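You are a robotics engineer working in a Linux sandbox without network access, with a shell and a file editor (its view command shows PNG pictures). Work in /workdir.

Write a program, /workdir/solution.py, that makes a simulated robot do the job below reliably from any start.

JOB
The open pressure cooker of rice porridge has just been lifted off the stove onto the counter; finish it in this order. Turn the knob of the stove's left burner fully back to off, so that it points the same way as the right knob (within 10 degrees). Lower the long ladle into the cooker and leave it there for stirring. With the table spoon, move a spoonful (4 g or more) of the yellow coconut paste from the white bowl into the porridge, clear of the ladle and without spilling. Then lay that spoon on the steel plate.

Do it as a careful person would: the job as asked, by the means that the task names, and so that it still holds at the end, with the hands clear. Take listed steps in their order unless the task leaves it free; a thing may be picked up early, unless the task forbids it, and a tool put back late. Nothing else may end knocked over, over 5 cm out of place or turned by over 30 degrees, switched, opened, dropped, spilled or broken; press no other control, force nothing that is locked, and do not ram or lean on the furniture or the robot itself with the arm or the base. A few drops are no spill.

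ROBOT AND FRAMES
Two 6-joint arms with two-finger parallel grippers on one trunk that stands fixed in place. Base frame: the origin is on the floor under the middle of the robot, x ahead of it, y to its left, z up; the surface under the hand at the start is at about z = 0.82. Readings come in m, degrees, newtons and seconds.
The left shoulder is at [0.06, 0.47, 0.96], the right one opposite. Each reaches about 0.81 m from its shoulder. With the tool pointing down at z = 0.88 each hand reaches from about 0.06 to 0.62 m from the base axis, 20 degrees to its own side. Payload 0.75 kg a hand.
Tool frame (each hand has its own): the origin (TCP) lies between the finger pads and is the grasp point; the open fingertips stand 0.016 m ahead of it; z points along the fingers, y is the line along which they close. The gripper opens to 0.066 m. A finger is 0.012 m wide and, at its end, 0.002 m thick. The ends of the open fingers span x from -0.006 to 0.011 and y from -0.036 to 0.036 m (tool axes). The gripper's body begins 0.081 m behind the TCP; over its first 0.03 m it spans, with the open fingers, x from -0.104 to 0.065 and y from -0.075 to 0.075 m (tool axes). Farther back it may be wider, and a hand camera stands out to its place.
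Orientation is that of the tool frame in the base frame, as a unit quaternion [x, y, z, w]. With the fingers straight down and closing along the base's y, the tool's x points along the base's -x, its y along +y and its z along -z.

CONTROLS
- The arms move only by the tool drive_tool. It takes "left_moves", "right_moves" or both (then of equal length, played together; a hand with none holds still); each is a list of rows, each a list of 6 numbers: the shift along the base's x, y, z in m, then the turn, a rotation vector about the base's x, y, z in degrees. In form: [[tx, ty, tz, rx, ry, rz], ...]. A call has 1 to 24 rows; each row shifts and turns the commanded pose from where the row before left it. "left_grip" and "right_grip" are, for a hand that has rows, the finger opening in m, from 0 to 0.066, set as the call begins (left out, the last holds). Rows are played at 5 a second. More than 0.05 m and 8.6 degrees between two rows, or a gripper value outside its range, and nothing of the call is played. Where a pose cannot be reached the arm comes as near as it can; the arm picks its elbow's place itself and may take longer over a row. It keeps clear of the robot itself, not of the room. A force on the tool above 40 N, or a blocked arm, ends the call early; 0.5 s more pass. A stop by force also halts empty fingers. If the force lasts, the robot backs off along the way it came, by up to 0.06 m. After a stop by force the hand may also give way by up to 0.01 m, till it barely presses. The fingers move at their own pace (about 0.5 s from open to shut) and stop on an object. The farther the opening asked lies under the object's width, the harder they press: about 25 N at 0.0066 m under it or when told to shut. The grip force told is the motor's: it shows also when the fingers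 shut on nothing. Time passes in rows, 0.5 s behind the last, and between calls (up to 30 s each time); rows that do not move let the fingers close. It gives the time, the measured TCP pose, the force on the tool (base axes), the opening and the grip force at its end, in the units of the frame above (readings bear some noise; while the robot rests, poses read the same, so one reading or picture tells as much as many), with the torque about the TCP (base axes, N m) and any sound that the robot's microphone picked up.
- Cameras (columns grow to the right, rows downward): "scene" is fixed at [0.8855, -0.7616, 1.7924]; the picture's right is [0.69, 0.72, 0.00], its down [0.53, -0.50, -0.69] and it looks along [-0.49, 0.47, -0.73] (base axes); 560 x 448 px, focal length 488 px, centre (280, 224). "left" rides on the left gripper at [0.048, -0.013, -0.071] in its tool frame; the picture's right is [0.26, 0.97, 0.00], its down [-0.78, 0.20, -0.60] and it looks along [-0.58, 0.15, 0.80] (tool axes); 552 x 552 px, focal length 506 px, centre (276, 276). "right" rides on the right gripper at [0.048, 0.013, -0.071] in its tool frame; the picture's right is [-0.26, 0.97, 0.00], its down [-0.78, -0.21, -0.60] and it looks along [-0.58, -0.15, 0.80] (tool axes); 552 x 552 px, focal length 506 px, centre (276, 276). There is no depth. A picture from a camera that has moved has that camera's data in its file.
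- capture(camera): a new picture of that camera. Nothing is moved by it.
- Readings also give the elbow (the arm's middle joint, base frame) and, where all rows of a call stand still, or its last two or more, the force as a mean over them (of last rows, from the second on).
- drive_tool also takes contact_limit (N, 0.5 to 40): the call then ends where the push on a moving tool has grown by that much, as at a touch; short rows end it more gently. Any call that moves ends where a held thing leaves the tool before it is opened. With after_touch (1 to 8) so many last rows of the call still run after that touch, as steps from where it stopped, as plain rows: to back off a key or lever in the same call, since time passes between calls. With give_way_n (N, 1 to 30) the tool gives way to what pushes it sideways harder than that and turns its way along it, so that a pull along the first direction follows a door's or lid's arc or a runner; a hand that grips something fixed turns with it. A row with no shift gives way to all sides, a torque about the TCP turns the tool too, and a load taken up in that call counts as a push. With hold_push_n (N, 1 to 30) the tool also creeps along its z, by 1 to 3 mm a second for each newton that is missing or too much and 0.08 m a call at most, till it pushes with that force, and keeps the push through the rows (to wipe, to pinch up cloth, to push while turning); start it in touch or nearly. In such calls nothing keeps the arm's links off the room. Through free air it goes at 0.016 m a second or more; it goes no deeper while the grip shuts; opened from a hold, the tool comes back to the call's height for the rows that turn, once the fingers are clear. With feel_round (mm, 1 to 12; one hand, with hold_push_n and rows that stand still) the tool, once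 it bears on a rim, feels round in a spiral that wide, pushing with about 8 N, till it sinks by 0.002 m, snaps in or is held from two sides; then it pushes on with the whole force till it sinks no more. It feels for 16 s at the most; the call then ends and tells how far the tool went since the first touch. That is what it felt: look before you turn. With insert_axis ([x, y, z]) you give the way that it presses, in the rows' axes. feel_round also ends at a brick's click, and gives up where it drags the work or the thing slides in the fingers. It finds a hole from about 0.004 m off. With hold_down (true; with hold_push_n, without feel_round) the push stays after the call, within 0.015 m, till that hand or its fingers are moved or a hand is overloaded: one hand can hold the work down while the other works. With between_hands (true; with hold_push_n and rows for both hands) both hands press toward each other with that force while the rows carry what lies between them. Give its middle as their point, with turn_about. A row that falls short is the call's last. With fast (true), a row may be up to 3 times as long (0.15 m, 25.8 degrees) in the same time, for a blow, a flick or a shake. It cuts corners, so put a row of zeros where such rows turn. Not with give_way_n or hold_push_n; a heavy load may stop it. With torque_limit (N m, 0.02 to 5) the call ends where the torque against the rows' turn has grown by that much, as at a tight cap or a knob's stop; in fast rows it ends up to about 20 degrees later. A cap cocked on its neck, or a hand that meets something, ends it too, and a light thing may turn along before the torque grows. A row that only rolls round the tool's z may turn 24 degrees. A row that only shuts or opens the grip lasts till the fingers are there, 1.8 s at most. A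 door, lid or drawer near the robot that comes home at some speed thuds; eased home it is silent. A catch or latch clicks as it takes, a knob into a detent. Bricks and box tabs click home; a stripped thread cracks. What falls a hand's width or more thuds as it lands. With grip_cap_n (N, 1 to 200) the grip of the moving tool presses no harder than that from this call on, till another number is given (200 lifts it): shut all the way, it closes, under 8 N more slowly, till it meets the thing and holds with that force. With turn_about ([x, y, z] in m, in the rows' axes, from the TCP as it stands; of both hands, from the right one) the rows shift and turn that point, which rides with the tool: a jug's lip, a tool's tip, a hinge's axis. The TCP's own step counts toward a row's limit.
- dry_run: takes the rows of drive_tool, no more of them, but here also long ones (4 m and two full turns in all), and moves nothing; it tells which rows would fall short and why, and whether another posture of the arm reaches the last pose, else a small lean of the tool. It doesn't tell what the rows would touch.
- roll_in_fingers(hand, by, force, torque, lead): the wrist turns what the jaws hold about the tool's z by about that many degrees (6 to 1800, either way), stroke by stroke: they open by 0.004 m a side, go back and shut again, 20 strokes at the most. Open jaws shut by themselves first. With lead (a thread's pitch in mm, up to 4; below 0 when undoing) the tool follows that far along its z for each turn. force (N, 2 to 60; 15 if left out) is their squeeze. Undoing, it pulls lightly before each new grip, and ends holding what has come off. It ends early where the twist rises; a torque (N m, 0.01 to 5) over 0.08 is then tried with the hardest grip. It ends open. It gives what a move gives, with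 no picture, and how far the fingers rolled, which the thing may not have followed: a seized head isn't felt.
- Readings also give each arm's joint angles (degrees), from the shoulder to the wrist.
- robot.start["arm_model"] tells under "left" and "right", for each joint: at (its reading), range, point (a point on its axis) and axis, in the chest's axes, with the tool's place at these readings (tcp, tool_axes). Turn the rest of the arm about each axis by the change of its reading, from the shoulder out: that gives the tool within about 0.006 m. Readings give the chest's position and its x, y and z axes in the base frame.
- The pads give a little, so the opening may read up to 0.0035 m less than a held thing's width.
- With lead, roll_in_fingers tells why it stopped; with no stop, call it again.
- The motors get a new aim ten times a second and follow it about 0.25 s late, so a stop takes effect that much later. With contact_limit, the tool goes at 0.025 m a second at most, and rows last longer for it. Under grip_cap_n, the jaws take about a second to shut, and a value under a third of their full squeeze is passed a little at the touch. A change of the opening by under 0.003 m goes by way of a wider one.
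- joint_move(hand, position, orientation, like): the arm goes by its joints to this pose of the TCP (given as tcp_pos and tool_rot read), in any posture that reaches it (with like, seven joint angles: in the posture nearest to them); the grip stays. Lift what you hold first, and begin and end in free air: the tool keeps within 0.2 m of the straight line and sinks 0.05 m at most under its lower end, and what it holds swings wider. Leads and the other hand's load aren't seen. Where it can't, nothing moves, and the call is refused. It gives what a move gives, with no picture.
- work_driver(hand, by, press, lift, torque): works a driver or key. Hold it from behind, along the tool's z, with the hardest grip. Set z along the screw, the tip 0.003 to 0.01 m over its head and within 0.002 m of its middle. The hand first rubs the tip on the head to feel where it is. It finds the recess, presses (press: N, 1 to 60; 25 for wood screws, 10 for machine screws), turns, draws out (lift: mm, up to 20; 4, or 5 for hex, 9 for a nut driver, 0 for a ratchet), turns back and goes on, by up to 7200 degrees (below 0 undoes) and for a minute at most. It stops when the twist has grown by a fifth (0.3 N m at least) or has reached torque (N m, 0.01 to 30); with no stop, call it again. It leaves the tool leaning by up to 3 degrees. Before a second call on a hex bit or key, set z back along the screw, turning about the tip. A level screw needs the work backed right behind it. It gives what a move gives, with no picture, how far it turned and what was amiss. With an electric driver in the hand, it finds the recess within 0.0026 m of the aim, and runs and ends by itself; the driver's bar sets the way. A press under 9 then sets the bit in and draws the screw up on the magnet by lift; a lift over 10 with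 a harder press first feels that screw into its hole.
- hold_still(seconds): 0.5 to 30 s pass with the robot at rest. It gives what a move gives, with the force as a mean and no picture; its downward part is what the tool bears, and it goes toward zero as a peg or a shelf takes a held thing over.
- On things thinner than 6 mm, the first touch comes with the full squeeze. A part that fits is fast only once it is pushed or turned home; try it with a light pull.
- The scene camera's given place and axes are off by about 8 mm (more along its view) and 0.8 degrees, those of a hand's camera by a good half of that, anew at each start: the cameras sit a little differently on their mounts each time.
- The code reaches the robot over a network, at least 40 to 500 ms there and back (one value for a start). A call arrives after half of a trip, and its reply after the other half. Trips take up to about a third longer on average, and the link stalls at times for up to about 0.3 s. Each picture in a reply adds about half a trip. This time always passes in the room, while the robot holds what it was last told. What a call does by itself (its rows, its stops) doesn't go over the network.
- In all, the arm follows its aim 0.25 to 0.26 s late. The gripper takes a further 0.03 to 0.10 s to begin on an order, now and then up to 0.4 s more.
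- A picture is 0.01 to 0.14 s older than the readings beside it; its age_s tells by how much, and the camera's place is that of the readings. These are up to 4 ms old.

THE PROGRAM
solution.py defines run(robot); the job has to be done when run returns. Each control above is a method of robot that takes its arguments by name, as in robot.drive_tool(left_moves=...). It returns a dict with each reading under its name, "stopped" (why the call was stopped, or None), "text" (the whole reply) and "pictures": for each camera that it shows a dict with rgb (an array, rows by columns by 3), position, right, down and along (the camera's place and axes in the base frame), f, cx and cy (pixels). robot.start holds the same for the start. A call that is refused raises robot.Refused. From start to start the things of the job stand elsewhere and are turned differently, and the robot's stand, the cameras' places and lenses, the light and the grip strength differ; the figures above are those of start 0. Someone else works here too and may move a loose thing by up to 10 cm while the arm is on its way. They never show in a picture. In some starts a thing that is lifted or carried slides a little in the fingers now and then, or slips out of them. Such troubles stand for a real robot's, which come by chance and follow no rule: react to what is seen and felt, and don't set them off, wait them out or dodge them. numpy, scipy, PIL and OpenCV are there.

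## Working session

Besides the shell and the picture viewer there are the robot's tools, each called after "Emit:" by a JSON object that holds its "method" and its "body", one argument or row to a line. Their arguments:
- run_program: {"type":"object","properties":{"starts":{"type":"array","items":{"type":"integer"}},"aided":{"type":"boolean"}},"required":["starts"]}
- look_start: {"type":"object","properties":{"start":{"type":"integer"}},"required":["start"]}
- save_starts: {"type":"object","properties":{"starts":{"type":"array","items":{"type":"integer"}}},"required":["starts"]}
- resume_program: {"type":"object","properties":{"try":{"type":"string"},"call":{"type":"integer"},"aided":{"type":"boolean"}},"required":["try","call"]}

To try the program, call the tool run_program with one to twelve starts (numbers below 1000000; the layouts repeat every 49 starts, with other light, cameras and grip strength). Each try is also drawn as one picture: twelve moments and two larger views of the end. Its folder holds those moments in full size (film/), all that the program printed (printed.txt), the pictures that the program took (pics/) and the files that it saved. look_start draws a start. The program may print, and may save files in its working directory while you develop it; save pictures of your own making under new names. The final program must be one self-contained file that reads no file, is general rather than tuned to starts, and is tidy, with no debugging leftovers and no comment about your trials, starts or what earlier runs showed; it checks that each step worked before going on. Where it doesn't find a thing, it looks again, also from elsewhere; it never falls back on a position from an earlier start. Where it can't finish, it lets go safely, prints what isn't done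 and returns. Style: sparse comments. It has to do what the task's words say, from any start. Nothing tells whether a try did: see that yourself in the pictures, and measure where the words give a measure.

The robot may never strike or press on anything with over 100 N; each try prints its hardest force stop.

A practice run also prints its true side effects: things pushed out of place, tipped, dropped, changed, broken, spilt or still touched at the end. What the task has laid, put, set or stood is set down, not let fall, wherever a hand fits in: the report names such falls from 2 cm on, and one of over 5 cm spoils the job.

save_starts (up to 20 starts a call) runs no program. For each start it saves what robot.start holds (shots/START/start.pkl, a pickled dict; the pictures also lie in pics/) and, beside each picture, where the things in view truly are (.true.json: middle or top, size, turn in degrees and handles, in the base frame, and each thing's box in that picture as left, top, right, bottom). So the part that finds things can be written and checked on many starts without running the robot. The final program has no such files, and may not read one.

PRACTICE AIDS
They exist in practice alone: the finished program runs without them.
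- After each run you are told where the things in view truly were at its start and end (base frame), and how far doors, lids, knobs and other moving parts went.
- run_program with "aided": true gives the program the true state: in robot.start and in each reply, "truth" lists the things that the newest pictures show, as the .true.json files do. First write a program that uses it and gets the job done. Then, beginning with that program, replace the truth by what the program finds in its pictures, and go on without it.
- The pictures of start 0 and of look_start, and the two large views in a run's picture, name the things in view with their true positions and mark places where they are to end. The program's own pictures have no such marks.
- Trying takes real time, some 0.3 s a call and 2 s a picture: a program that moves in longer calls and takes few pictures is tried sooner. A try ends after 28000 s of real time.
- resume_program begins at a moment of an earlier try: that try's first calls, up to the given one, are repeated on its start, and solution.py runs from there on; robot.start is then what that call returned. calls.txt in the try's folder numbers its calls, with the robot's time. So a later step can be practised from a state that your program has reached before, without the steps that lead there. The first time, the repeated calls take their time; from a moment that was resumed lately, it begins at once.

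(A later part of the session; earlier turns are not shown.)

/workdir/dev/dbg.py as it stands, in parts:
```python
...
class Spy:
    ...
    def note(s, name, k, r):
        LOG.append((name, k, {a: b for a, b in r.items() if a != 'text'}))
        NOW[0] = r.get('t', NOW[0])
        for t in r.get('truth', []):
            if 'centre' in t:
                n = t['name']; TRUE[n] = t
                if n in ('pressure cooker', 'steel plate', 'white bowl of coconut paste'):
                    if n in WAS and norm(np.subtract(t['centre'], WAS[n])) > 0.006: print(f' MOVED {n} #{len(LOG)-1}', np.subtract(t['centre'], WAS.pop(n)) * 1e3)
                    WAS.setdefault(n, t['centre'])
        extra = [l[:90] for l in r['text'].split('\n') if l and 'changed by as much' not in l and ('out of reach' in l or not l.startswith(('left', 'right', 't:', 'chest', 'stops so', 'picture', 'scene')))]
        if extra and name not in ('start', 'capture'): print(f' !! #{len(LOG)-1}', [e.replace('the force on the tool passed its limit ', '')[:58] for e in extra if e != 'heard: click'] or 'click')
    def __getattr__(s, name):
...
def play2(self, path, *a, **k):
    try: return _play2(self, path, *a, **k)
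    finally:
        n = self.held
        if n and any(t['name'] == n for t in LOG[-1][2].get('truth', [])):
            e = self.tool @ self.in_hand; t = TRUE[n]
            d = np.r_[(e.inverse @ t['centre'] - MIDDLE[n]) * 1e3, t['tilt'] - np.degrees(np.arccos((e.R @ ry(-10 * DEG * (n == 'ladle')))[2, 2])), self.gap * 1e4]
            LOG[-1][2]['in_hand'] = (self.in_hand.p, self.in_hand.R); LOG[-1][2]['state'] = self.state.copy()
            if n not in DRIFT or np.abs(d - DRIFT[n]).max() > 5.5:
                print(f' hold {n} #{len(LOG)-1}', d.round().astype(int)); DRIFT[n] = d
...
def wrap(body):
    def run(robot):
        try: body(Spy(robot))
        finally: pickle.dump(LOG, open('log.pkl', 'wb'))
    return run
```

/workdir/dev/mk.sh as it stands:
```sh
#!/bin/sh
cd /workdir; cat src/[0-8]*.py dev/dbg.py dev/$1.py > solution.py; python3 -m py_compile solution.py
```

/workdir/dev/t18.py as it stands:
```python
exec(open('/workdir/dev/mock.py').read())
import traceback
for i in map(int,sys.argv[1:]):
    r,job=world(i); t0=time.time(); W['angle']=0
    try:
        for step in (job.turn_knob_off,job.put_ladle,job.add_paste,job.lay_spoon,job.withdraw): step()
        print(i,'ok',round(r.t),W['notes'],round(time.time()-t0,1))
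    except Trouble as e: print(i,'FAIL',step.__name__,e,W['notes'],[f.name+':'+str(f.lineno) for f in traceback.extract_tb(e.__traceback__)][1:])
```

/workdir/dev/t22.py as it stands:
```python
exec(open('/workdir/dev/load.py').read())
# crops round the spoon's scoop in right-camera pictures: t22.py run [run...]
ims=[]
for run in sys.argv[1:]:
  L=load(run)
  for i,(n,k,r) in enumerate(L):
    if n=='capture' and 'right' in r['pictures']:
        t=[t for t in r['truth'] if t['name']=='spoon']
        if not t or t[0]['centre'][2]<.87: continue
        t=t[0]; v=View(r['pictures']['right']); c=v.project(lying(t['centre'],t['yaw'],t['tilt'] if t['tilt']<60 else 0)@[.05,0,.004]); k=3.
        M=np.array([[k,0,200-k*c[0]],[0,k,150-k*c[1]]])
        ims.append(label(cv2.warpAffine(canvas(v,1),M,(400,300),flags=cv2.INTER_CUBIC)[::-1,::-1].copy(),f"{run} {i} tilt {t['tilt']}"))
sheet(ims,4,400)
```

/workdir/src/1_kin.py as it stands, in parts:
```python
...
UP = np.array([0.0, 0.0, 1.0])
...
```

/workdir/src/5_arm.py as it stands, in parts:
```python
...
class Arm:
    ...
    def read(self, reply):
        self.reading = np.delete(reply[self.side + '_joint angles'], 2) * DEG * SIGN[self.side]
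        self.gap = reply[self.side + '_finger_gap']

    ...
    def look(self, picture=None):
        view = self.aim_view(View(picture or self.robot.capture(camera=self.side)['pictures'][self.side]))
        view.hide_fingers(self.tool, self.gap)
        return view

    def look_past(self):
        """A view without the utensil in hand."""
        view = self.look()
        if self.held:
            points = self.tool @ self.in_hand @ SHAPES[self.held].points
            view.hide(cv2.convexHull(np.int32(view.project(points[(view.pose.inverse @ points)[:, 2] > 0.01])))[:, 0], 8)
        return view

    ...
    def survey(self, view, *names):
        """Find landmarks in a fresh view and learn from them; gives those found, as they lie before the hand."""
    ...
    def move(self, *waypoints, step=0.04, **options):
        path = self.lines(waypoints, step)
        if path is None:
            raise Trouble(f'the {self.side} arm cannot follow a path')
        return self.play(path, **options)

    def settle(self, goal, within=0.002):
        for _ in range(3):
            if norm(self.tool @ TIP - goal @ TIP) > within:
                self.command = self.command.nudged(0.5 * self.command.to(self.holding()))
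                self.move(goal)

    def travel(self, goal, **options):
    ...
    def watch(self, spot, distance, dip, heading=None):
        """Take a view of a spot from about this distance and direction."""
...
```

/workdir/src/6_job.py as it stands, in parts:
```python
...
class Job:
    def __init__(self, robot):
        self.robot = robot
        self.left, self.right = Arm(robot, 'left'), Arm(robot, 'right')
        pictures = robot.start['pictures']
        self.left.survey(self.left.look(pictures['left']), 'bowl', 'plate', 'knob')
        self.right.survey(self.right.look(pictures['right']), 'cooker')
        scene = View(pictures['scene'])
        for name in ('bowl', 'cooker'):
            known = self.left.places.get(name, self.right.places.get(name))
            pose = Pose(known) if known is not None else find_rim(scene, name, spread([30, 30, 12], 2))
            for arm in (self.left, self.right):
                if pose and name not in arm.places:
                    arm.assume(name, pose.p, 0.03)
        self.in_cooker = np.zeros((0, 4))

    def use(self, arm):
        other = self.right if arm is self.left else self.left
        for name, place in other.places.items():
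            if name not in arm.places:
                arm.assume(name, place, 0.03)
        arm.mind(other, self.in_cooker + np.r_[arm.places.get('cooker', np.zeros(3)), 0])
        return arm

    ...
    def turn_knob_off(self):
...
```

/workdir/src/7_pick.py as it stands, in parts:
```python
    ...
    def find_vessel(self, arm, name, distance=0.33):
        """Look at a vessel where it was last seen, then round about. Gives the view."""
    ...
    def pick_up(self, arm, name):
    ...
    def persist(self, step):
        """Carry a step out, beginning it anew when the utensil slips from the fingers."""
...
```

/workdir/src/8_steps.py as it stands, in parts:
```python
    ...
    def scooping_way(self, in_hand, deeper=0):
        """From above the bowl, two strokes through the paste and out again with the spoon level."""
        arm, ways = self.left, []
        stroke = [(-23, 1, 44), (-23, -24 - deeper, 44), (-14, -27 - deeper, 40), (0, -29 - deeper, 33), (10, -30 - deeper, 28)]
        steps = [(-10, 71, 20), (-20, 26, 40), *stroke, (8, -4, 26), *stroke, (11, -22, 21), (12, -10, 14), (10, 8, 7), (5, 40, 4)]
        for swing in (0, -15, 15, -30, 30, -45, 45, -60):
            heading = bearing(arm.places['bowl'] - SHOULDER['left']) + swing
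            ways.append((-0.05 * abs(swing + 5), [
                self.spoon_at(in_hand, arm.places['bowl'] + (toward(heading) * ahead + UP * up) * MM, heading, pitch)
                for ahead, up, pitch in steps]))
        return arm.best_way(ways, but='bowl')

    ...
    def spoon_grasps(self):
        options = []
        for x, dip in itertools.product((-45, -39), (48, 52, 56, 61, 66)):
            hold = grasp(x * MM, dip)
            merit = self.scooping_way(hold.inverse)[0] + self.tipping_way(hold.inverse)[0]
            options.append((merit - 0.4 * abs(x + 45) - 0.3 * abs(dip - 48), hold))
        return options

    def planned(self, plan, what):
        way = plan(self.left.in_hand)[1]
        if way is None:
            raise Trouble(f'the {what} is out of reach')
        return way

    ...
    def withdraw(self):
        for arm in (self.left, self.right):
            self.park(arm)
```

```bash
cd /workdir; python3 - <<'E'
p='src/8_steps.py'; s=open(p).read()
s=s.replace("itertools.product((-45, -39), (48, 52, 56, 61, 66))","itertools.product((-28, -33), (48, 52, 56, 61, 66))").replace("0.4 * abs(x + 45)","0.4 * abs(x + 28)")
old=s[s.index("        stroke = [(-23"):s.index("        for swing in (0, -15, 15")]
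new="""        stroke = [(-23, 1, 44), (-23, -24 - deeper, 44), (-14, -27 - deeper, 40), (0, -29 - deeper, 34), (11, -29 - deeper, 30)]
        steps = [(-10, 71, 20), (-20, 26, 40), *stroke, (9, -4, 27), *stroke, (12, -21, 24), (12, -9, 17), (10, 9, 9), (5, 40, 4)]
"""
s=s.replace(old,new); open(p,'w').write(s)
E
cd dev; cat > x9.py <<'E'
def body(robot):
    job = Job(robot); job.turn_knob_off(); arm = job.left
    job.find_vessel(arm, 'bowl', 0.3); job.pick_up(arm, 'spoon')
    arm.travel(job.planned(job.scooping_way, 'bowl')[0])
    job.use(job.right).watch(arm.places['bowl'] + UP * 0.05, 0.27, 50)
    arm.survey(arm.look_past(), 'bowl'); print('resume at', len(LOG) - 1)
    way = job.planned(job.scooping_way, 'bowl')
    arm.move(*way[1:3], step=0.015); arm.settle(way[2]); arm.move(*way[3:], step=0.007)
    arm.move(way[-1] + UP * 0.04); job.right.look()
run = wrap(body)
E
python3 t18.py 15 12; ./mk.sh x9
```

```text
15 ok 112 ['rel ladle', 'rel spoon'] 0.8
12 ok 111 ['rel ladle', 'rel spoon'] 0.9
```

Emit:
{"method": "run_program", "body": {
  "starts": [15,12],
  "aided": true
}}

```text
start 15: the program crashed; ended at 17 s after 12 calls; force stops 0; side effects: none; picture: runs/036_start15/film.png
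truly, at the start (base frame, m): left burner knob middle [0.666, 0.02, 0.873], turned to 90.0 degrees (shut 0.0, open 180.0); ladle middle [0.298, -0.397, 0.825], turned -89.0 degrees; pressure cooker middle [0.432, -0.177, 0.89], turned 0.0 degrees; spoon middle [0.323, 0.179, 0.829], turned -112.0 degrees; white bowl of coconut paste middle [0.47, 0.13, 0.85], turned -90.0 degrees; steel plate top [0.323, 0.416, 0.821], turned -83.0 degrees; steel plate middle [0.323, 0.416, 0.83], turned -83.0 degrees
truly, at the end (base frame, m): left burner knob middle [0.666, 0.02, 0.873], turned to -0.0 degrees (shut 0.0, open 180.0); ladle middle [0.298, -0.397, 0.825], turned -89.0 degrees; pressure cooker middle [0.432, -0.177, 0.89], turned 0.0 degrees; spoon middle [0.323, 0.179, 0.829], turned -112.0 degrees; white bowl of coconut paste middle [0.47, 0.13, 0.85], turned -90.0 degrees; steel plate top [0.323, 0.416, 0.821], turned -83.0 degrees; steel plate middle [0.323, 0.416, 0.83], turned -83.0 degrees
truly, parts that move: left burner knob turns from 0 (shut) to 180 (open) degrees: 90 at the start, -0 to 90 on the way, -0 at the end; lighter button slides from 0 (shut) to 14 (open) mm: -0 at the start, -0 to -0 on the way, -0 at the end; right burner knob turns from 0 (shut) to 180 (open) degrees: 0 at the start, 0 to 0 on the way, 0 at the end
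 !! #5 click
Traceback (most recent call last):
  File "solution.py", line 1380, in run
    try: body(Spy(robot))
         ~~~~^^^^^^^^^^^^
  File "solution.py", line 1385, in body
    job.find_vessel(arm, 'bowl', 0.3); job.pick_up(arm, 'spoon')
                                       ~~~~~~~~~~~^^^^^^^^^^^^^^
  File "solution.py", line 1099, in pick_up
    way = self.best_grasp(arm, thing, self.ladle_grasps() if name == 'ladle' else self.spoon_grasps())
                                                                                  ~~~~~~~~~~~~~~~~~^^
  File "solution.py", line 1235, in spoon_grasps
    merit = self.scooping_way(hold.inverse)[0] + self.tipping_way(hold.inverse)[0]
                                                 ~~~~~~~~~~~~~~~~^^^^^^^^^^^^^^
  File "solution.py", line 1216, in tipping_way
    spot = arm.places['cooker'] + toward(self.ladle_heading % 180 + (100 if self.ladle_heading > 0 else 80)) * 0.05
                                         ^^^^^^^^^^^^^^^^^^
AttributeError: 'Job' object has no attribute 'ladle_heading'

start 12: the program crashed; ended at 18 s after 12 calls; force stops 0; side effects: none; picture: runs/036_start12/film.png
truly, at the start (base frame, m): left burner knob middle [0.666, 0.02, 0.873], turned to 90.0 degrees (shut 0.0, open 180.0); ladle middle [0.253, -0.446, 0.825], turned -86.0 degrees; pressure cooker middle [0.432, -0.177, 0.89], turned 0.0 degrees; spoon middle [0.262, 0.055, 0.829], turned -97.0 degrees; white bowl of coconut paste middle [0.428, 0.104, 0.85], turned -78.0 degrees; steel plate top [0.336, 0.347, 0.821], turned -128.0 degrees; steel plate middle [0.336, 0.347, 0.83], turned -128.0 degrees
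truly, at the end (base frame, m): left burner knob middle [0.666, 0.02, 0.873], turned to -0.0 degrees (shut 0.0, open 180.0); ladle middle [0.253, -0.446, 0.825], turned -86.0 degrees; pressure cooker middle [0.432, -0.177, 0.89], turned 0.0 degrees; spoon middle [0.262, 0.055, 0.829], turned -97.0 degrees; white bowl of coconut paste middle [0.428, 0.104, 0.85], turned -78.0 degrees; steel plate top [0.336, 0.347, 0.821], turned -128.0 degrees; steel plate middle [0.336, 0.347, 0.83], turned -128.0 degrees
truly, parts that move: left burner knob turns from 0 (shut) to 180 (open) degrees: 90 at the start, -0 to 90 on the way, -0 at the end; lighter button slides from 0 (shut) to 14 (open) mm: -0 at the start, -0 to -0 on the way, -0 at the end; right burner knob turns from 0 (shut) to 180 (open) degrees: 0 at the start, 0 to 0 on the way, 0 at the end
 !! #5 click
Traceback (most recent call last):
  File "solution.py", line 1380, in run
    try: body(Spy(robot))
         ~~~~^^^^^^^^^^^^
  File "solution.py", line 1385, in body
    job.find_vessel(arm, 'bowl', 0.3); job.pick_up(arm, 'spoon')
                                       ~~~~~~~~~~~^^^^^^^^^^^^^^
  File "solution.py", line 1099, in pick_up
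    way = self.best_grasp(arm, thing, self.ladle_grasps() if name == 'ladle' else self.spoon_grasps())
                                                                                  ~~~~~~~~~~~~~~~~~^^
  File "solution.py", line 1235, in spoon_grasps
    merit = self.scooping_way(hold.inverse)[0] + self.tipping_way(hold.inverse)[0]
                                                 ~~~~~~~~~~~~~~~~^^^^^^^^^^^^^^
  File "solution.py", line 1216, in tipping_way
    spot = arm.places['cooker'] + toward(self.ladle_heading % 180 + (100 if self.ladle_heading > 0 else 80)) * 0.05
                                         ^^^^^^^^^^^^^^^^^^
AttributeError: 'Job' object has no attribute 'ladle_heading'
```

```bash
cd /workdir; sed -i 's/        self.in_cooker = np.zeros((0, 4))/        self.in_cooker, self.ladle_heading = np.zeros((0, 4)), 50/' src/6_job.py; cd dev; ./mk.sh x9
```

```text
(no output)
```

Emit:
{"method": "run_program", "body": {
  "starts": [15,12],
  "aided": true
}}

```text
start 15: the program ran to its end; ended at 52 s after 31 calls; force stops 0; side effects: spilled 8 ml or g; paste spoon is still touched; something was spilt; picture: runs/037_start15/film.png
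truly, at the start (base frame, m): left burner knob middle [0.666, 0.02, 0.873], turned to 90.0 degrees (shut 0.0, open 180.0); ladle middle [0.298, -0.397, 0.825], turned -89.0 degrees; pressure cooker middle [0.432, -0.177, 0.89], turned 0.0 degrees; spoon middle [0.323, 0.179, 0.829], turned -112.0 degrees; white bowl of coconut paste middle [0.47, 0.13, 0.85], turned -90.0 degrees; steel plate top [0.323, 0.416, 0.821], turned -83.0 degrees; steel plate middle [0.323, 0.416, 0.83], turned -83.0 degrees
truly, at the end (base frame, m): left burner knob middle [0.666, 0.02, 0.873], turned to -0.0 degrees (shut 0.0, open 180.0); ladle middle [0.298, -0.397, 0.825], turned -89.0 degrees; pressure cooker middle [0.432, -0.177, 0.89], turned 0.0 degrees; spoon middle [0.426, 0.168, 0.952], turned -39.0 degrees; white bowl of coconut paste middle [0.473, 0.127, 0.85], turned -90.0 degrees; steel plate middle [0.323, 0.416, 0.83], turned -83.0 degrees; pressure weight middle [0.735, 0.265, 0.837], turned -90.0 degrees; steel bowl middle [0.585, 0.51, 0.845], turned -90.0 degrees; lighter button middle [0.716, -0.133, 0.916], slid to -0.0 (shut 0.0, open 0.014); right burner knob middle [0.666, -0.291, 0.873], turned to 0.0 degrees (shut 0.0, open 180.0)
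truly, parts that move: left burner knob turns from 0 (shut) to 180 (open) degrees: 90 at the start, -0 to 90 on the way, -0 at the end; lighter button slides from 0 (shut) to 14 (open) mm: -0 at the start, -0 to -0 on the way, -0 at the end; right burner knob turns from 0 (shut) to 180 (open) degrees: 0 at the start, 0 to 0 on the way, 0 at the end
 !! #5 click
 hold spoon #21 [-8  3  0  1 87]
 hold spoon #22 [ 0  8  1  0 87]
resume at 25
 hold spoon #29 [-1  9 -6 11 87]

start 12: the program ran to its end; ended at 52 s after 30 calls; force stops 0; side effects: spilled 6 ml or g; paste spoon is still touched; something was spilt; picture: runs/037_start12/film.png
truly, at the start (base frame, m): left burner knob middle [0.666, 0.02, 0.873], turned to 90.0 degrees (shut 0.0, open 180.0); ladle middle [0.253, -0.446, 0.825], turned -86.0 degrees; pressure cooker middle [0.432, -0.177, 0.89], turned 0.0 degrees; spoon middle [0.262, 0.055, 0.829], turned -97.0 degrees; white bowl of coconut paste middle [0.428, 0.104, 0.85], turned -78.0 degrees; steel plate top [0.336, 0.347, 0.821], turned -128.0 degrees; steel plate middle [0.336, 0.347, 0.83], turned -128.0 degrees
truly, at the end (base frame, m): left burner knob middle [0.666, 0.02, 0.873], turned to -0.0 degrees (shut 0.0, open 180.0); ladle middle [0.253, -0.446, 0.825], turned -86.0 degrees; pressure cooker middle [0.432, -0.177, 0.89], turned 0.0 degrees; spoon middle [0.383, 0.146, 0.948], turned -45.0 degrees; white bowl of coconut paste middle [0.428, 0.103, 0.85], turned -78.0 degrees; steel plate top [0.336, 0.347, 0.821], turned -128.0 degrees; steel plate middle [0.336, 0.347, 0.83], turned -128.0 degrees; pressure weight middle [0.735, 0.265, 0.837], turned -90.0 degrees; lighter button middle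 [0.717, -0.133, 0.916], slid to -0.0 (shut 0.0, open 0.014); steel bowl middle [0.585, 0.51, 0.845], turned -90.0 degrees
truly, parts that move: left burner knob turns from 0 (shut) to 180 (open) degrees: 90 at the start, -0 to 90 on the way, -0 at the end; lighter button slides from 0 (shut) to 14 (open) mm: -0 at the start, -0 to -0 on the way, -0 at the end; right burner knob turns from 0 (shut) to 180 (open) degrees: 0 at the start, 0 to 0 on the way, 0 at the end
 !! #5 click
 hold spoon #21 [-3  5  2  0 88]
resume at 25
 hold spoon #28 [ -1   5 -11  20  88]
```

```bash
cd /workdir/dev; python3 t22.py 037_start15 037_start12
```

```text
(no output)
```

View /workdir/dev/m0.png

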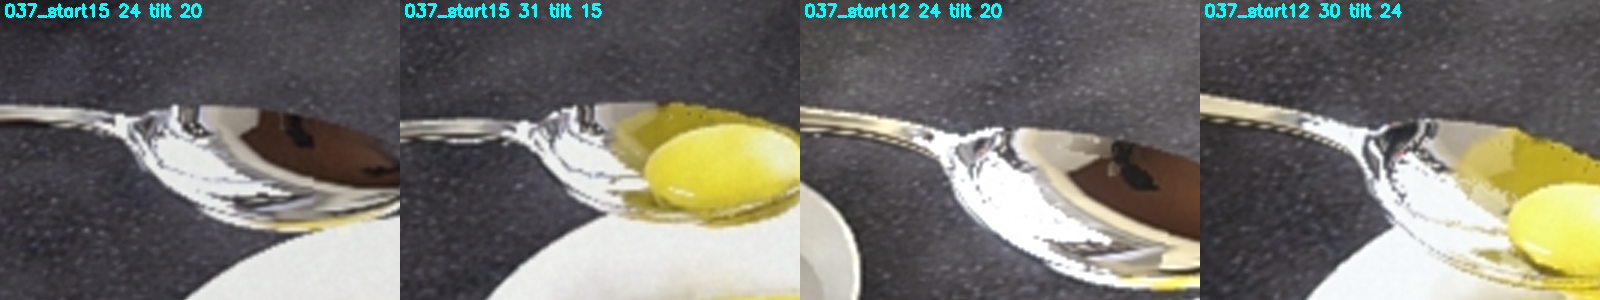

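```bash
cd /workdir; python3 - <<'E'
p='src/8_steps.py'; s=open(p).read()
s=s.replace("itertools.product((-28, -33), (48, 52, 56, 61, 66))","itertools.product((-19, -23), (48, 52, 56, 61, 66))").replace("0.4 * abs(x + 28)","0.4 * abs(x + 19)")
old=s[s.index("        stroke = [(-23"):s.index("        for swing in (0, -15, 15")]
new="""        stroke = [(-24, 1, 44), (-24, -24 - deeper, 44), (-14, -26 - deeper, 41), (0, -28 - deeper, 37), (11, -28 - deeper, 35)]
        steps = [(-10, 71, 20), (-20, 26, 40), *stroke, (9, -4, 29), *stroke, (11, -20, 29), (11, -9, 20), (9, 9, 10), (5, 40, 4)]
"""
s=s.replace(old,new); open(p,'w').write(s)
E
cd dev; sed -i 's/@\[.05,0,.004\]); k=3./@[.062,0,.004]); k=2.2/' t22.py; (python3 t18.py `seq 0 19` > /tmp/a.txt 2>&1 &  python3 t18.py `seq 20 39` > /tmp/b.txt 2>&1; wait; cat /tmp/a.txt /tmp/b.txt | grep -v "\['rel ladle', 'rel spoon'\]"); ./mk.sh x9
```

```text
0 ok 131 ['rel ladle', 'rel spoon', 'rel spoon'] 1.8
8 ok 136 ['rel ladle', 'rel spoon', 'rel spoon'] 1.6
   unreachable row
13 ok 142 ['rel ladle', 'rel spoon', 'rel spoon'] 1.8
31 ok 137 ['rel ladle', 'rel spoon', 'rel spoon'] 2.0
39 ok 137 ['rel ladle', 'rel spoon', 'rel spoon'] 1.8
```

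Emit:
{"method": "run_program", "body": {
  "starts": [12,6],
  "aided": true
}}

```text
start 12: the program ran to its end; ended at 55 s after 33 calls; force stops 0; side effects: spilled 6 ml or g; paste spoon is still touched; something was spilt; picture: runs/038_start12/film.png
truly, at the start (base frame, m): left burner knob middle [0.666, 0.02, 0.873], turned to 90.0 degrees (shut 0.0, open 180.0); ladle middle [0.253, -0.446, 0.825], turned -86.0 degrees; pressure cooker middle [0.432, -0.177, 0.89], turned 0.0 degrees; spoon middle [0.262, 0.055, 0.829], turned -97.0 degrees; white bowl of coconut paste middle [0.428, 0.104, 0.85], turned -78.0 degrees; steel plate top [0.336, 0.347, 0.821], turned -128.0 degrees; steel plate middle [0.336, 0.347, 0.83], turned -128.0 degrees
truly, at the end (base frame, m): left burner knob middle [0.666, 0.02, 0.873], turned to -0.0 degrees (shut 0.0, open 180.0); ladle middle [0.253, -0.446, 0.825], turned -86.0 degrees; pressure cooker middle [0.432, -0.177, 0.89], turned 0.0 degrees; spoon middle [0.398, 0.154, 0.958], turned -61.0 degrees; white bowl of coconut paste middle [0.428, 0.103, 0.85], turned -78.0 degrees; steel plate top [0.336, 0.347, 0.821], turned -128.0 degrees; steel plate middle [0.336, 0.347, 0.83], turned -128.0 degrees; pressure weight middle [0.735, 0.265, 0.837], turned -90.0 degrees; steel bowl middle [0.585, 0.51, 0.845], turned -90.0 degrees; lighter button middle [0.716, -0.133, 0.916], slid to -0.0 (shut 0.0, open 0.014)
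truly, parts that move: left burner knob turns from 0 (shut) to 180 (open) degrees: 90 at the start, -0 to 90 on the way, -0 at the end; lighter button slides from 0 (shut) to 14 (open) mm: -0 at the start, -0 to -0 on the way, -0 at the end; right burner knob turns from 0 (shut) to 180 (open) degrees: 0 at the start, 0 to 0 on the way, 0 at the end
 !! #5 click
 hold spoon #23 [-3  5  3 -1 78]
resume at 27

start 6: the program ran to its end; ended at 56 s after 31 calls; force stops 0; side effects: spilled 9 ml or g; paste spoon is still touched; something was spilt; picture: runs/038_start6/film.png
truly, at the start (base frame, m): left burner knob middle [0.666, 0.02, 0.873], turned to 90.0 degrees (shut 0.0, open 180.0); ladle middle [0.298, -0.397, 0.825], turned -89.0 degrees; pressure cooker middle [0.432, -0.177, 0.89], turned 0.0 degrees; spoon middle [0.253, 0.091, 0.829], turned -83.0 degrees; white bowl of coconut paste middle [0.451, 0.116, 0.85], turned 11.0 degrees; steel plate top [0.329, 0.343, 0.821], turned 6.0 degrees; steel plate middle [0.329, 0.343, 0.83], turned 6.0 degrees
truly, at the end (base frame, m): left burner knob middle [0.666, 0.02, 0.873], turned to -0.0 degrees (shut 0.0, open 180.0); ladle middle [0.298, -0.397, 0.825], turned -89.0 degrees; pressure cooker middle [0.432, -0.177, 0.89], turned 0.0 degrees; spoon middle [0.406, 0.153, 0.958], turned -42.0 degrees; white bowl of coconut paste middle [0.452, 0.115, 0.85], turned 11.0 degrees; steel plate middle [0.329, 0.343, 0.83], turned 6.0 degrees; pressure weight middle [0.735, 0.265, 0.837], turned -90.0 degrees; lighter button middle [0.717, -0.132, 0.916], slid to -0.0 (shut 0.0, open 0.014); steel bowl middle [0.585, 0.51, 0.845], turned -90.0 degrees; right burner knob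 middle [0.666, -0.291, 0.873], turned to 0.0 degrees (shut 0.0, open 180.0)
truly, parts that move: left burner knob turns from 0 (shut) to 180 (open) degrees: 90 at the start, -0 to 90 on the way, -0 at the end; lighter button slides from 0 (shut) to 14 (open) mm: -0 at the start, -0 to -0 on the way, -0 at the end; right burner knob turns from 0 (shut) to 180 (open) degrees: 0 at the start, 0 to 0 on the way, 0 at the end; right pot cupboard door turns from 0 (shut) to 108 (open) degrees: 0 at the start, 0 to 0 on the way, 0 at the end
 !! #5 click
 hold spoon #21 [ 3 -7  0  0 77]
resume at 25
```

```bash
cd /workdir/dev; sed -i 's/np.abs(d - DRIFT\[n\]).max() > 5.5/(np.abs(d - DRIFT[n]) \/ [7, 99, 7, 6, 8]).max() > 1/' dbg.py; sed -i "s/ if e != 'heard: click'\] or 'click')/])/; s/if l and 'changed by as much' not in l/if l and l != 'heard: click' and 'changed by as much' not in l/" dbg.py; cat > x6.py <<'E'
def body(robot):
    job = Job(robot); marks = []
    try:
        job.turn_knob_off(); marks.append(len(LOG) - 1)
        for step in (job.put_ladle, job.add_paste, job.lay_spoon):
            job.persist(step); marks.append(len(LOG) - 1)
        job.withdraw()
    except Trouble as e:
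        import traceback
        print('TROUBLE', e, [f.name for f in traceback.extract_tb(e.__traceback__)][1:])
    print(marks)
run = wrap(body)
E
./mk.sh x6
```

```text
(no output)
```

Emit:
{"method": "run_program", "body": {
  "starts": [0,1,2,3,4,8,13,17],
  "aided": true
}}

```text
start 0: the program ran to its end; ended at 131 s after 83 calls; force stops 0; side effects: none; picture: runs/039_start0/film.png
truly, at the start (base frame, m): left burner knob middle [0.666, -0.03, 0.873], turned to 90.0 degrees (shut 0.0, open 180.0); ladle middle [0.322, -0.579, 0.825], turned -87.0 degrees; pressure cooker middle [0.506, -0.277, 0.89], turned 6.0 degrees; spoon middle [0.281, 0.014, 0.829], turned -72.0 degrees; white bowl of coconut paste middle [0.492, 0.043, 0.85], turned 138.0 degrees; steel plate top [0.358, 0.412, 0.821], turned 6.0 degrees; steel plate middle [0.358, 0.412, 0.83], turned 6.0 degrees; steel bowl middle [0.585, 0.46, 0.845], turned -90.0 degrees; steel bowl middle [0.58, 0.605, 0.845], turned -90.0 degrees
truly, at the end (base frame, m): left burner knob middle [0.666, -0.03, 0.873], turned to -0.0 degrees (shut 0.0, open 180.0); ladle middle [0.473, -0.259, 0.925], turned -132.0 degrees; pressure cooker middle [0.506, -0.277, 0.89], turned 6.0 degrees; spoon middle [0.358, 0.417, 0.839], turned -70.0 degrees; white bowl of coconut paste middle [0.495, 0.041, 0.85], turned 137.0 degrees; steel plate top [0.358, 0.412, 0.821], turned 6.0 degrees; steel plate middle [0.358, 0.412, 0.83], turned 6.0 degrees; steel bowl middle [0.585, 0.46, 0.845], turned -90.0 degrees; right burner knob middle [0.666, -0.341, 0.873], turned to 0.0 degrees (shut 0.0, open 180.0)
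truly, parts that move: left burner knob turns from 0 (shut) to 180 (open) degrees: 90 at the start, -0 to 90 on the way, -0 at the end; lighter button slides from 0 (shut) to 14 (open) mm: -0 at the start, -0 to -0 on the way, -0 at the end; right burner knob turns from 0 (shut) to 180 (open) degrees: 0 at the start, 0 to 0 on the way, 0 at the end
 hold ladle #25 [  8   5  -3   0 233]
 hold spoon #53 [ 4 -3  1  0 82]
[8, 38, 72, 81]

start 1: the program ran to its end; ended at 117 s after 58 calls; force stops 0; side effects: none; picture: runs/039_start1/film.png
truly, at the start (base frame, m): left burner knob middle [0.666, 0.02, 0.873], turned to 90.0 degrees (shut 0.0, open 180.0); ladle middle [0.301, -0.163, 0.825], turned 88.0 degrees; pressure cooker middle [0.476, -0.243, 0.89], turned 5.0 degrees; spoon middle [0.292, 0.101, 0.829], turned 155.0 degrees; white bowl of coconut paste middle [0.488, 0.166, 0.85], turned 96.0 degrees; steel plate top [0.386, 0.447, 0.821], turned -92.0 degrees
truly, at the end (base frame, m): left burner knob middle [0.666, 0.02, 0.873], turned to -0.0 degrees (shut 0.0, open 180.0); ladle middle [0.442, -0.231, 0.928], turned -130.0 degrees; pressure cooker middle [0.476, -0.243, 0.89], turned 5.0 degrees; spoon middle [0.292, 0.101, 0.829], turned 155.0 degrees; white bowl of coconut paste middle [0.488, 0.166, 0.85], turned 96.0 degrees; steel plate top [0.386, 0.447, 0.821], turned -92.0 degrees
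truly, parts that move: left burner knob turns from 0 (shut) to 180 (open) degrees: 90 at the start, -0 to 90 on the way, -0 at the end; lighter button slides from 0 (shut) to 14 (open) mm: -0 at the start, -0 to -0 on the way, -0 at the end; right burner knob turns from 0 (shut) to 180 (open) degrees: 0 at the start, 0 to 0 on the way, 0 at the end
 ladle #20 None
 hold ladle #33 [  2  -2  -6   0 241]
TROUBLE the cooker is not to be seen ['persist', 'put_ladle', 'find_vessel']
[8]

start 2: the program ran to its end; ended at 171 s after 91 calls; force stops 0; side effects: none; picture: runs/039_start2/film.png
truly, at the start (base frame, m): left burner knob middle [0.666, 0.02, 0.873], turned to 90.0 degrees (shut 0.0, open 180.0); ladle middle [0.298, -0.397, 0.825], turned -89.0 degrees; pressure cooker middle [0.432, -0.177, 0.89], turned 0.0 degrees; spoon middle [0.305, 0.096, 0.829], turned -168.0 degrees; white bowl of coconut paste middle [0.49, 0.099, 0.85], turned -85.0 degrees; steel plate top [0.336, 0.323, 0.821], turned 160.0 degrees; steel plate middle [0.336, 0.323, 0.83], turned 160.0 degrees
truly, at the end (base frame, m): left burner knob middle [0.666, 0.02, 0.873], turned to -0.0 degrees (shut 0.0, open 180.0); ladle middle [0.408, -0.166, 0.928], turned -127.0 degrees; pressure cooker middle [0.432, -0.177, 0.89], turned 0.0 degrees; spoon middle [0.336, 0.322, 0.837], turned -70.0 degrees; white bowl of coconut paste middle [0.493, 0.097, 0.85], turned -85.0 degrees; steel plate top [0.337, 0.322, 0.821], turned 160.0 degrees; steel plate middle [0.337, 0.322, 0.83], turned 160.0 degrees
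truly, parts that move: left burner knob turns from 0 (shut) to 180 (open) degrees: 90 at the start, -0 to 90 on the way, -0 at the end; lighter button slides from 0 (shut) to 14 (open) mm: -0 at the start, -0 to -0 on the way, -0 at the end; right burner knob turns from 0 (shut) to 180 (open) degrees: 0 at the start, 0 to 0 on the way, 0 at the end
 hold ladle #24 [  4   4  -1  -1 236]
 spoon #48 None
 hold spoon #60 [-7  2  0  0 76]
 hold spoon #62 [ 4  5  2  1 74]
 hold spoon #77 [ 3  2 -6  2 74]
[8, 37, 80, 89]

start 3: the program ran to its end; ended at 175 s after 101 calls; force stops 0; side effects: none; picture: runs/039_start3/film.png
truly, at the start (base frame, m): left burner knob middle [0.666, 0.02, 0.873], turned to 90.0 degrees (shut 0.0, open 180.0); ladle middle [0.298, -0.397, 0.825], turned -89.0 degrees; pressure cooker middle [0.432, -0.177, 0.89], turned 0.0 degrees; spoon middle [0.262, 0.089, 0.829], turned 106.0 degrees; white bowl of coconut paste middle [0.494, 0.11, 0.85], turned 173.0 degrees; steel plate top [0.358, 0.332, 0.821], turned 94.0 degrees; steel plate middle [0.358, 0.332, 0.83], turned 94.0 degrees
truly, at the end (base frame, m): left burner knob middle [0.666, 0.02, 0.873], turned to -0.0 degrees (shut 0.0, open 180.0); ladle middle [0.401, -0.163, 0.928], turned -132.0 degrees; pressure cooker middle [0.432, -0.177, 0.89], turned 0.0 degrees; spoon middle [0.358, 0.337, 0.839], turned -70.0 degrees; white bowl of coconut paste middle [0.495, 0.109, 0.85], turned 174.0 degrees; steel plate top [0.358, 0.332, 0.821], turned 94.0 degrees; steel plate middle [0.358, 0.332, 0.83], turned 94.0 degrees; steel bowl middle [0.585, 0.51, 0.845], turned -90.0 degrees
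truly, parts that move: left burner knob turns from 0 (shut) to 180 (open) degrees: 90 at the start, -0 to 90 on the way, -0 at the end; lighter button slides from 0 (shut) to 14 (open) mm: -0 at the start, -0 to -0 on the way, -0 at the end; right burner knob turns from 0 (shut) to 180 (open) degrees: 0 at the start, 0 to 0 on the way, 0 at the end
 hold ladle #24 [ -6  -3  -4  -1 239]
 hold ladle #30 [  3  -8  -2   1 241]
Trying again: the spoon has slipped from the fingers.
 hold spoon #70 [ 2 -5  1 -1 71]
 hold spoon #87 [ -7   0 -10   2  69]
 hold spoon #95 [-11   3  -2   3  69]
[8, 37, 90, 99]

start 4: the program ran to its end; ended at 152 s after 99 calls; force stops 0; side effects: none; picture: runs/039_start4/film.png
truly, at the start (base frame, m): left burner knob middle [0.666, 0.02, 0.873], turned to 90.0 degrees (shut 0.0, open 180.0); ladle middle [0.298, -0.397, 0.825], turned -89.0 degrees; pressure cooker middle [0.507, -0.201, 0.89], turned 7.0 degrees; spoon middle [0.31, 0.113, 0.829], turned -125.0 degrees; white bowl of coconut paste middle [0.469, 0.092, 0.85], turned 5.0 degrees; steel plate top [0.352, 0.372, 0.821], turned 156.0 degrees; steel plate middle [0.352, 0.372, 0.83], turned 156.0 degrees
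truly, at the end (base frame, m): left burner knob middle [0.666, 0.02, 0.873], turned to -0.0 degrees (shut 0.0, open 180.0); ladle middle [0.472, -0.19, 0.929], turned -130.0 degrees; pressure cooker middle [0.507, -0.202, 0.89], turned 6.0 degrees; spoon middle [0.354, 0.373, 0.837], turned -71.0 degrees; white bowl of coconut paste middle [0.47, 0.091, 0.85], turned 5.0 degrees; steel plate top [0.353, 0.371, 0.821], turned 156.0 degrees; steel plate middle [0.353, 0.371, 0.83], turned 156.0 degrees; steel bowl middle [0.585, 0.51, 0.845], turned -90.0 degrees
truly, parts that move: left burner knob turns from 0 (shut) to 180 (open) degrees: 90 at the start, -0 to 90 on the way, -0 at the end; lighter button slides from 0 (shut) to 14 (open) mm: -0 at the start, -0 to -0 on the way, -0 at the end; right burner knob turns from 0 (shut) to 180 (open) degrees: 0 at the start, 0 to 0 on the way, 0 at the end
 hold ladle #30 [ -1   6  -3  -1 240]
 hold spoon #69 [ 2  4  0 -1 77]
[14, 54, 88, 97]

start 8: the program ran to its end; ended at 204 s after 122 calls; force stops 0; side effects: none; picture: runs/039_start8/film.png
truly, at the start (base frame, m): left burner knob middle [0.666, 0.02, 0.873], turned to 90.0 degrees (shut 0.0, open 180.0); ladle middle [0.298, -0.397, 0.825], turned -89.0 degrees; pressure cooker middle [0.432, -0.177, 0.89], turned 0.0 degrees; spoon middle [0.254, 0.007, 0.829], turned 87.0 degrees; white bowl of coconut paste middle [0.491, 0.121, 0.85], turned 32.0 degrees; steel plate top [0.339, 0.408, 0.821], turned -153.0 degrees
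truly, at the end (base frame, m): left burner knob middle [0.666, 0.02, 0.873], turned to -0.0 degrees (shut 0.0, open 180.0); ladle middle [0.401, -0.159, 0.927], turned -133.0 degrees; pressure cooker middle [0.432, -0.177, 0.89], turned 0.0 degrees; spoon middle [0.336, 0.414, 0.839], turned -69.0 degrees; white bowl of coconut paste middle [0.491, 0.121, 0.85], turned 32.0 degrees; steel plate top [0.339, 0.408, 0.821], turned -153.0 degrees; steel plate middle [0.339, 0.408, 0.83], turned -153.0 degrees; steel bowl middle [0.585, 0.51, 0.845], turned -90.0 degrees
truly, parts that move: left burner knob turns from 0 (shut) to 180 (open) degrees: 90 at the start, -0 to 90 on the way, -0 at the end; lighter button slides from 0 (shut) to 14 (open) mm: -0 at the start, -0 to -0 on the way, -0 at the end; right burner knob turns from 0 (shut) to 180 (open) degrees: 0 at the start, 0 to 0 on the way, 0 at the end; right pot cupboard door turns from 0 (shut) to 108 (open) degrees: 0 at the start, 0 to 0 on the way, 0 at the end
Trying again: the ladle has slipped from the fingers.
 !! #25 ['stopped in row 1 (right hand): the held thing left the too']
 hold ladle #42 [  1   2  -1   0 241]
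 spoon #66 None
 hold spoon #78 [ 0 -2 -1  3 30]
 hold spoon #92 [-3  0 -1  5 73]
 hold spoon #112 [-13   0  -5  10  69]
 hold spoon #116 [-12  -1  -2   3  69]
[8, 55, 111, 120]

start 13: the program ran to its end; ended at 227 s after 130 calls; force stops 0; side effects: none; picture: runs/039_start13/film.png
truly, at the start (base frame, m): left burner knob middle [0.666, 0.07, 0.873], turned to 90.0 degrees (shut 0.0, open 180.0); ladle middle [0.298, -0.347, 0.825], turned -89.0 degrees; pressure cooker middle [0.495, -0.164, 0.89], turned 5.0 degrees; spoon middle [0.276, 0.023, 0.829], turned 92.0 degrees; white bowl of coconut paste middle [0.409, 0.119, 0.85], turned -96.0 degrees; steel plate top [0.366, 0.467, 0.821], turned 157.0 degrees; steel plate middle [0.366, 0.467, 0.83], turned 157.0 degrees
truly, at the end (base frame, m): left burner knob middle [0.666, 0.07, 0.873], turned to -0.0 degrees (shut 0.0, open 180.0); ladle middle [0.46, -0.152, 0.929], turned -132.0 degrees; pressure cooker middle [0.495, -0.164, 0.89], turned 5.0 degrees; spoon middle [0.366, 0.477, 0.839], turned -70.0 degrees; white bowl of coconut paste middle [0.411, 0.118, 0.85], turned -95.0 degrees; steel plate top [0.366, 0.467, 0.821], turned 157.0 degrees; steel plate middle [0.366, 0.467, 0.83], turned 157.0 degrees; steel bowl middle [0.585, 0.56, 0.845], turned -90.0 degrees
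truly, parts that move: left burner knob turns from 0 (shut) to 180 (open) degrees: 90 at the start, -0 to 90 on the way, -0 at the end; lighter button slides from 0 (shut) to 14 (open) mm: -0 at the start, -0 to -0 on the way, -0 at the end; right burner knob turns from 0 (shut) to 180 (open) degrees: 0 at the start, 0 to 0 on the way, 0 at the end
 hold ladle #27 [ -7   5  -8  -1 245]
 hold ladle #33 [  2  -2  -5   2 248]
 hold spoon #60 [ 2  3 -2  1 50]
 spoon #71 None
Trying again: the spoon has slipped from the fingers.
 spoon #89 None
 hold spoon #100 [ 1 -3 -1  1 75]
 hold spoon #116 [-1  1  6  2 75]
 hold spoon #118 [-3 -6 -3  6 73]
[8, 39, 119, 128]

start 17: the program ran to its end; ended at 33 s after 20 calls; force stops 3, the hardest at 40 N; side effects: the machine was left at fault (leak stove); picture: runs/039_start17/film.png
truly, at the start (base frame, m): left burner knob middle [0.666, -0.03, 0.873], turned to 90.0 degrees (shut 0.0, open 180.0); ladle middle [0.298, -0.447, 0.825], turned -89.0 degrees; pressure cooker middle [0.432, -0.227, 0.89], turned 0.0 degrees; spoon middle [0.312, 0.061, 0.829], turned 22.0 degrees; white bowl of coconut paste middle [0.496, 0.071, 0.85], turned -10.0 degrees; steel plate top [0.378, 0.302, 0.821], turned -11.0 degrees; steel plate middle [0.378, 0.302, 0.83], turned -11.0 degrees
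truly, at the end (base frame, m): left burner knob middle [0.666, -0.031, 0.873], turned to 49.0 degrees (shut 0.0, open 180.0); ladle middle [0.298, -0.447, 0.825], turned -89.0 degrees; pressure cooker middle [0.432, -0.227, 0.89], turned 0.0 degrees; spoon middle [0.312, 0.061, 0.829], turned 22.0 degrees; white bowl of coconut paste middle [0.491, 0.074, 0.85], turned -11.0 degrees; lighter button middle [0.717, -0.183, 0.916], slid to -0.0 (shut 0.0, open 0.014); left pan support middle [0.845, -0.001, 0.919], turned -90.0 degrees; left burner head middle [0.845, -0.001, 0.914], turned -90.0 degrees; gas lighter middle [0.806, -0.189, 0.915], turned -94.0 degrees; gas stove middle [0.825, -0.197, 0.867], turned -90.0 degrees; right burner knob middle [0.666, -0.342, 0.873], turned to 0.0 degrees (shut 0.0, open 180.0); steel plate middle [0.378, 0.302, 0.83], turned -11.0 degrees; right pan support middle [0.844, -0.372, 0.919], turned -90.0 degrees; right burner head middle [0.844, -0.372, 0.914], turned -90.0 degrees
truly, parts that move: left burner knob turns from 0 (shut) to 180 (open) degrees: 90 at the start, 49 to 90 on the way, 49 at the end; lighter button slides from 0 (shut) to 14 (open) mm: -0 at the start, -0 to -0 on the way, -0 at the end; right burner knob turns from 0 (shut) to 180 (open) degrees: 0 at the start, 0 to 0 on the way, 0 at the end
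 !! #12 ['stopped in row 4 (left hand): at 40 N (the readings']
 !! #15 ['stopped in row 3 (left hand): at 40 N (the readings']
 !! #18 ['stopped in row 4 (left hand): at 40 N (the readings']
TROUBLE the knob is out of reach ['turn_knob_off', 'knob_posture']
[]
```

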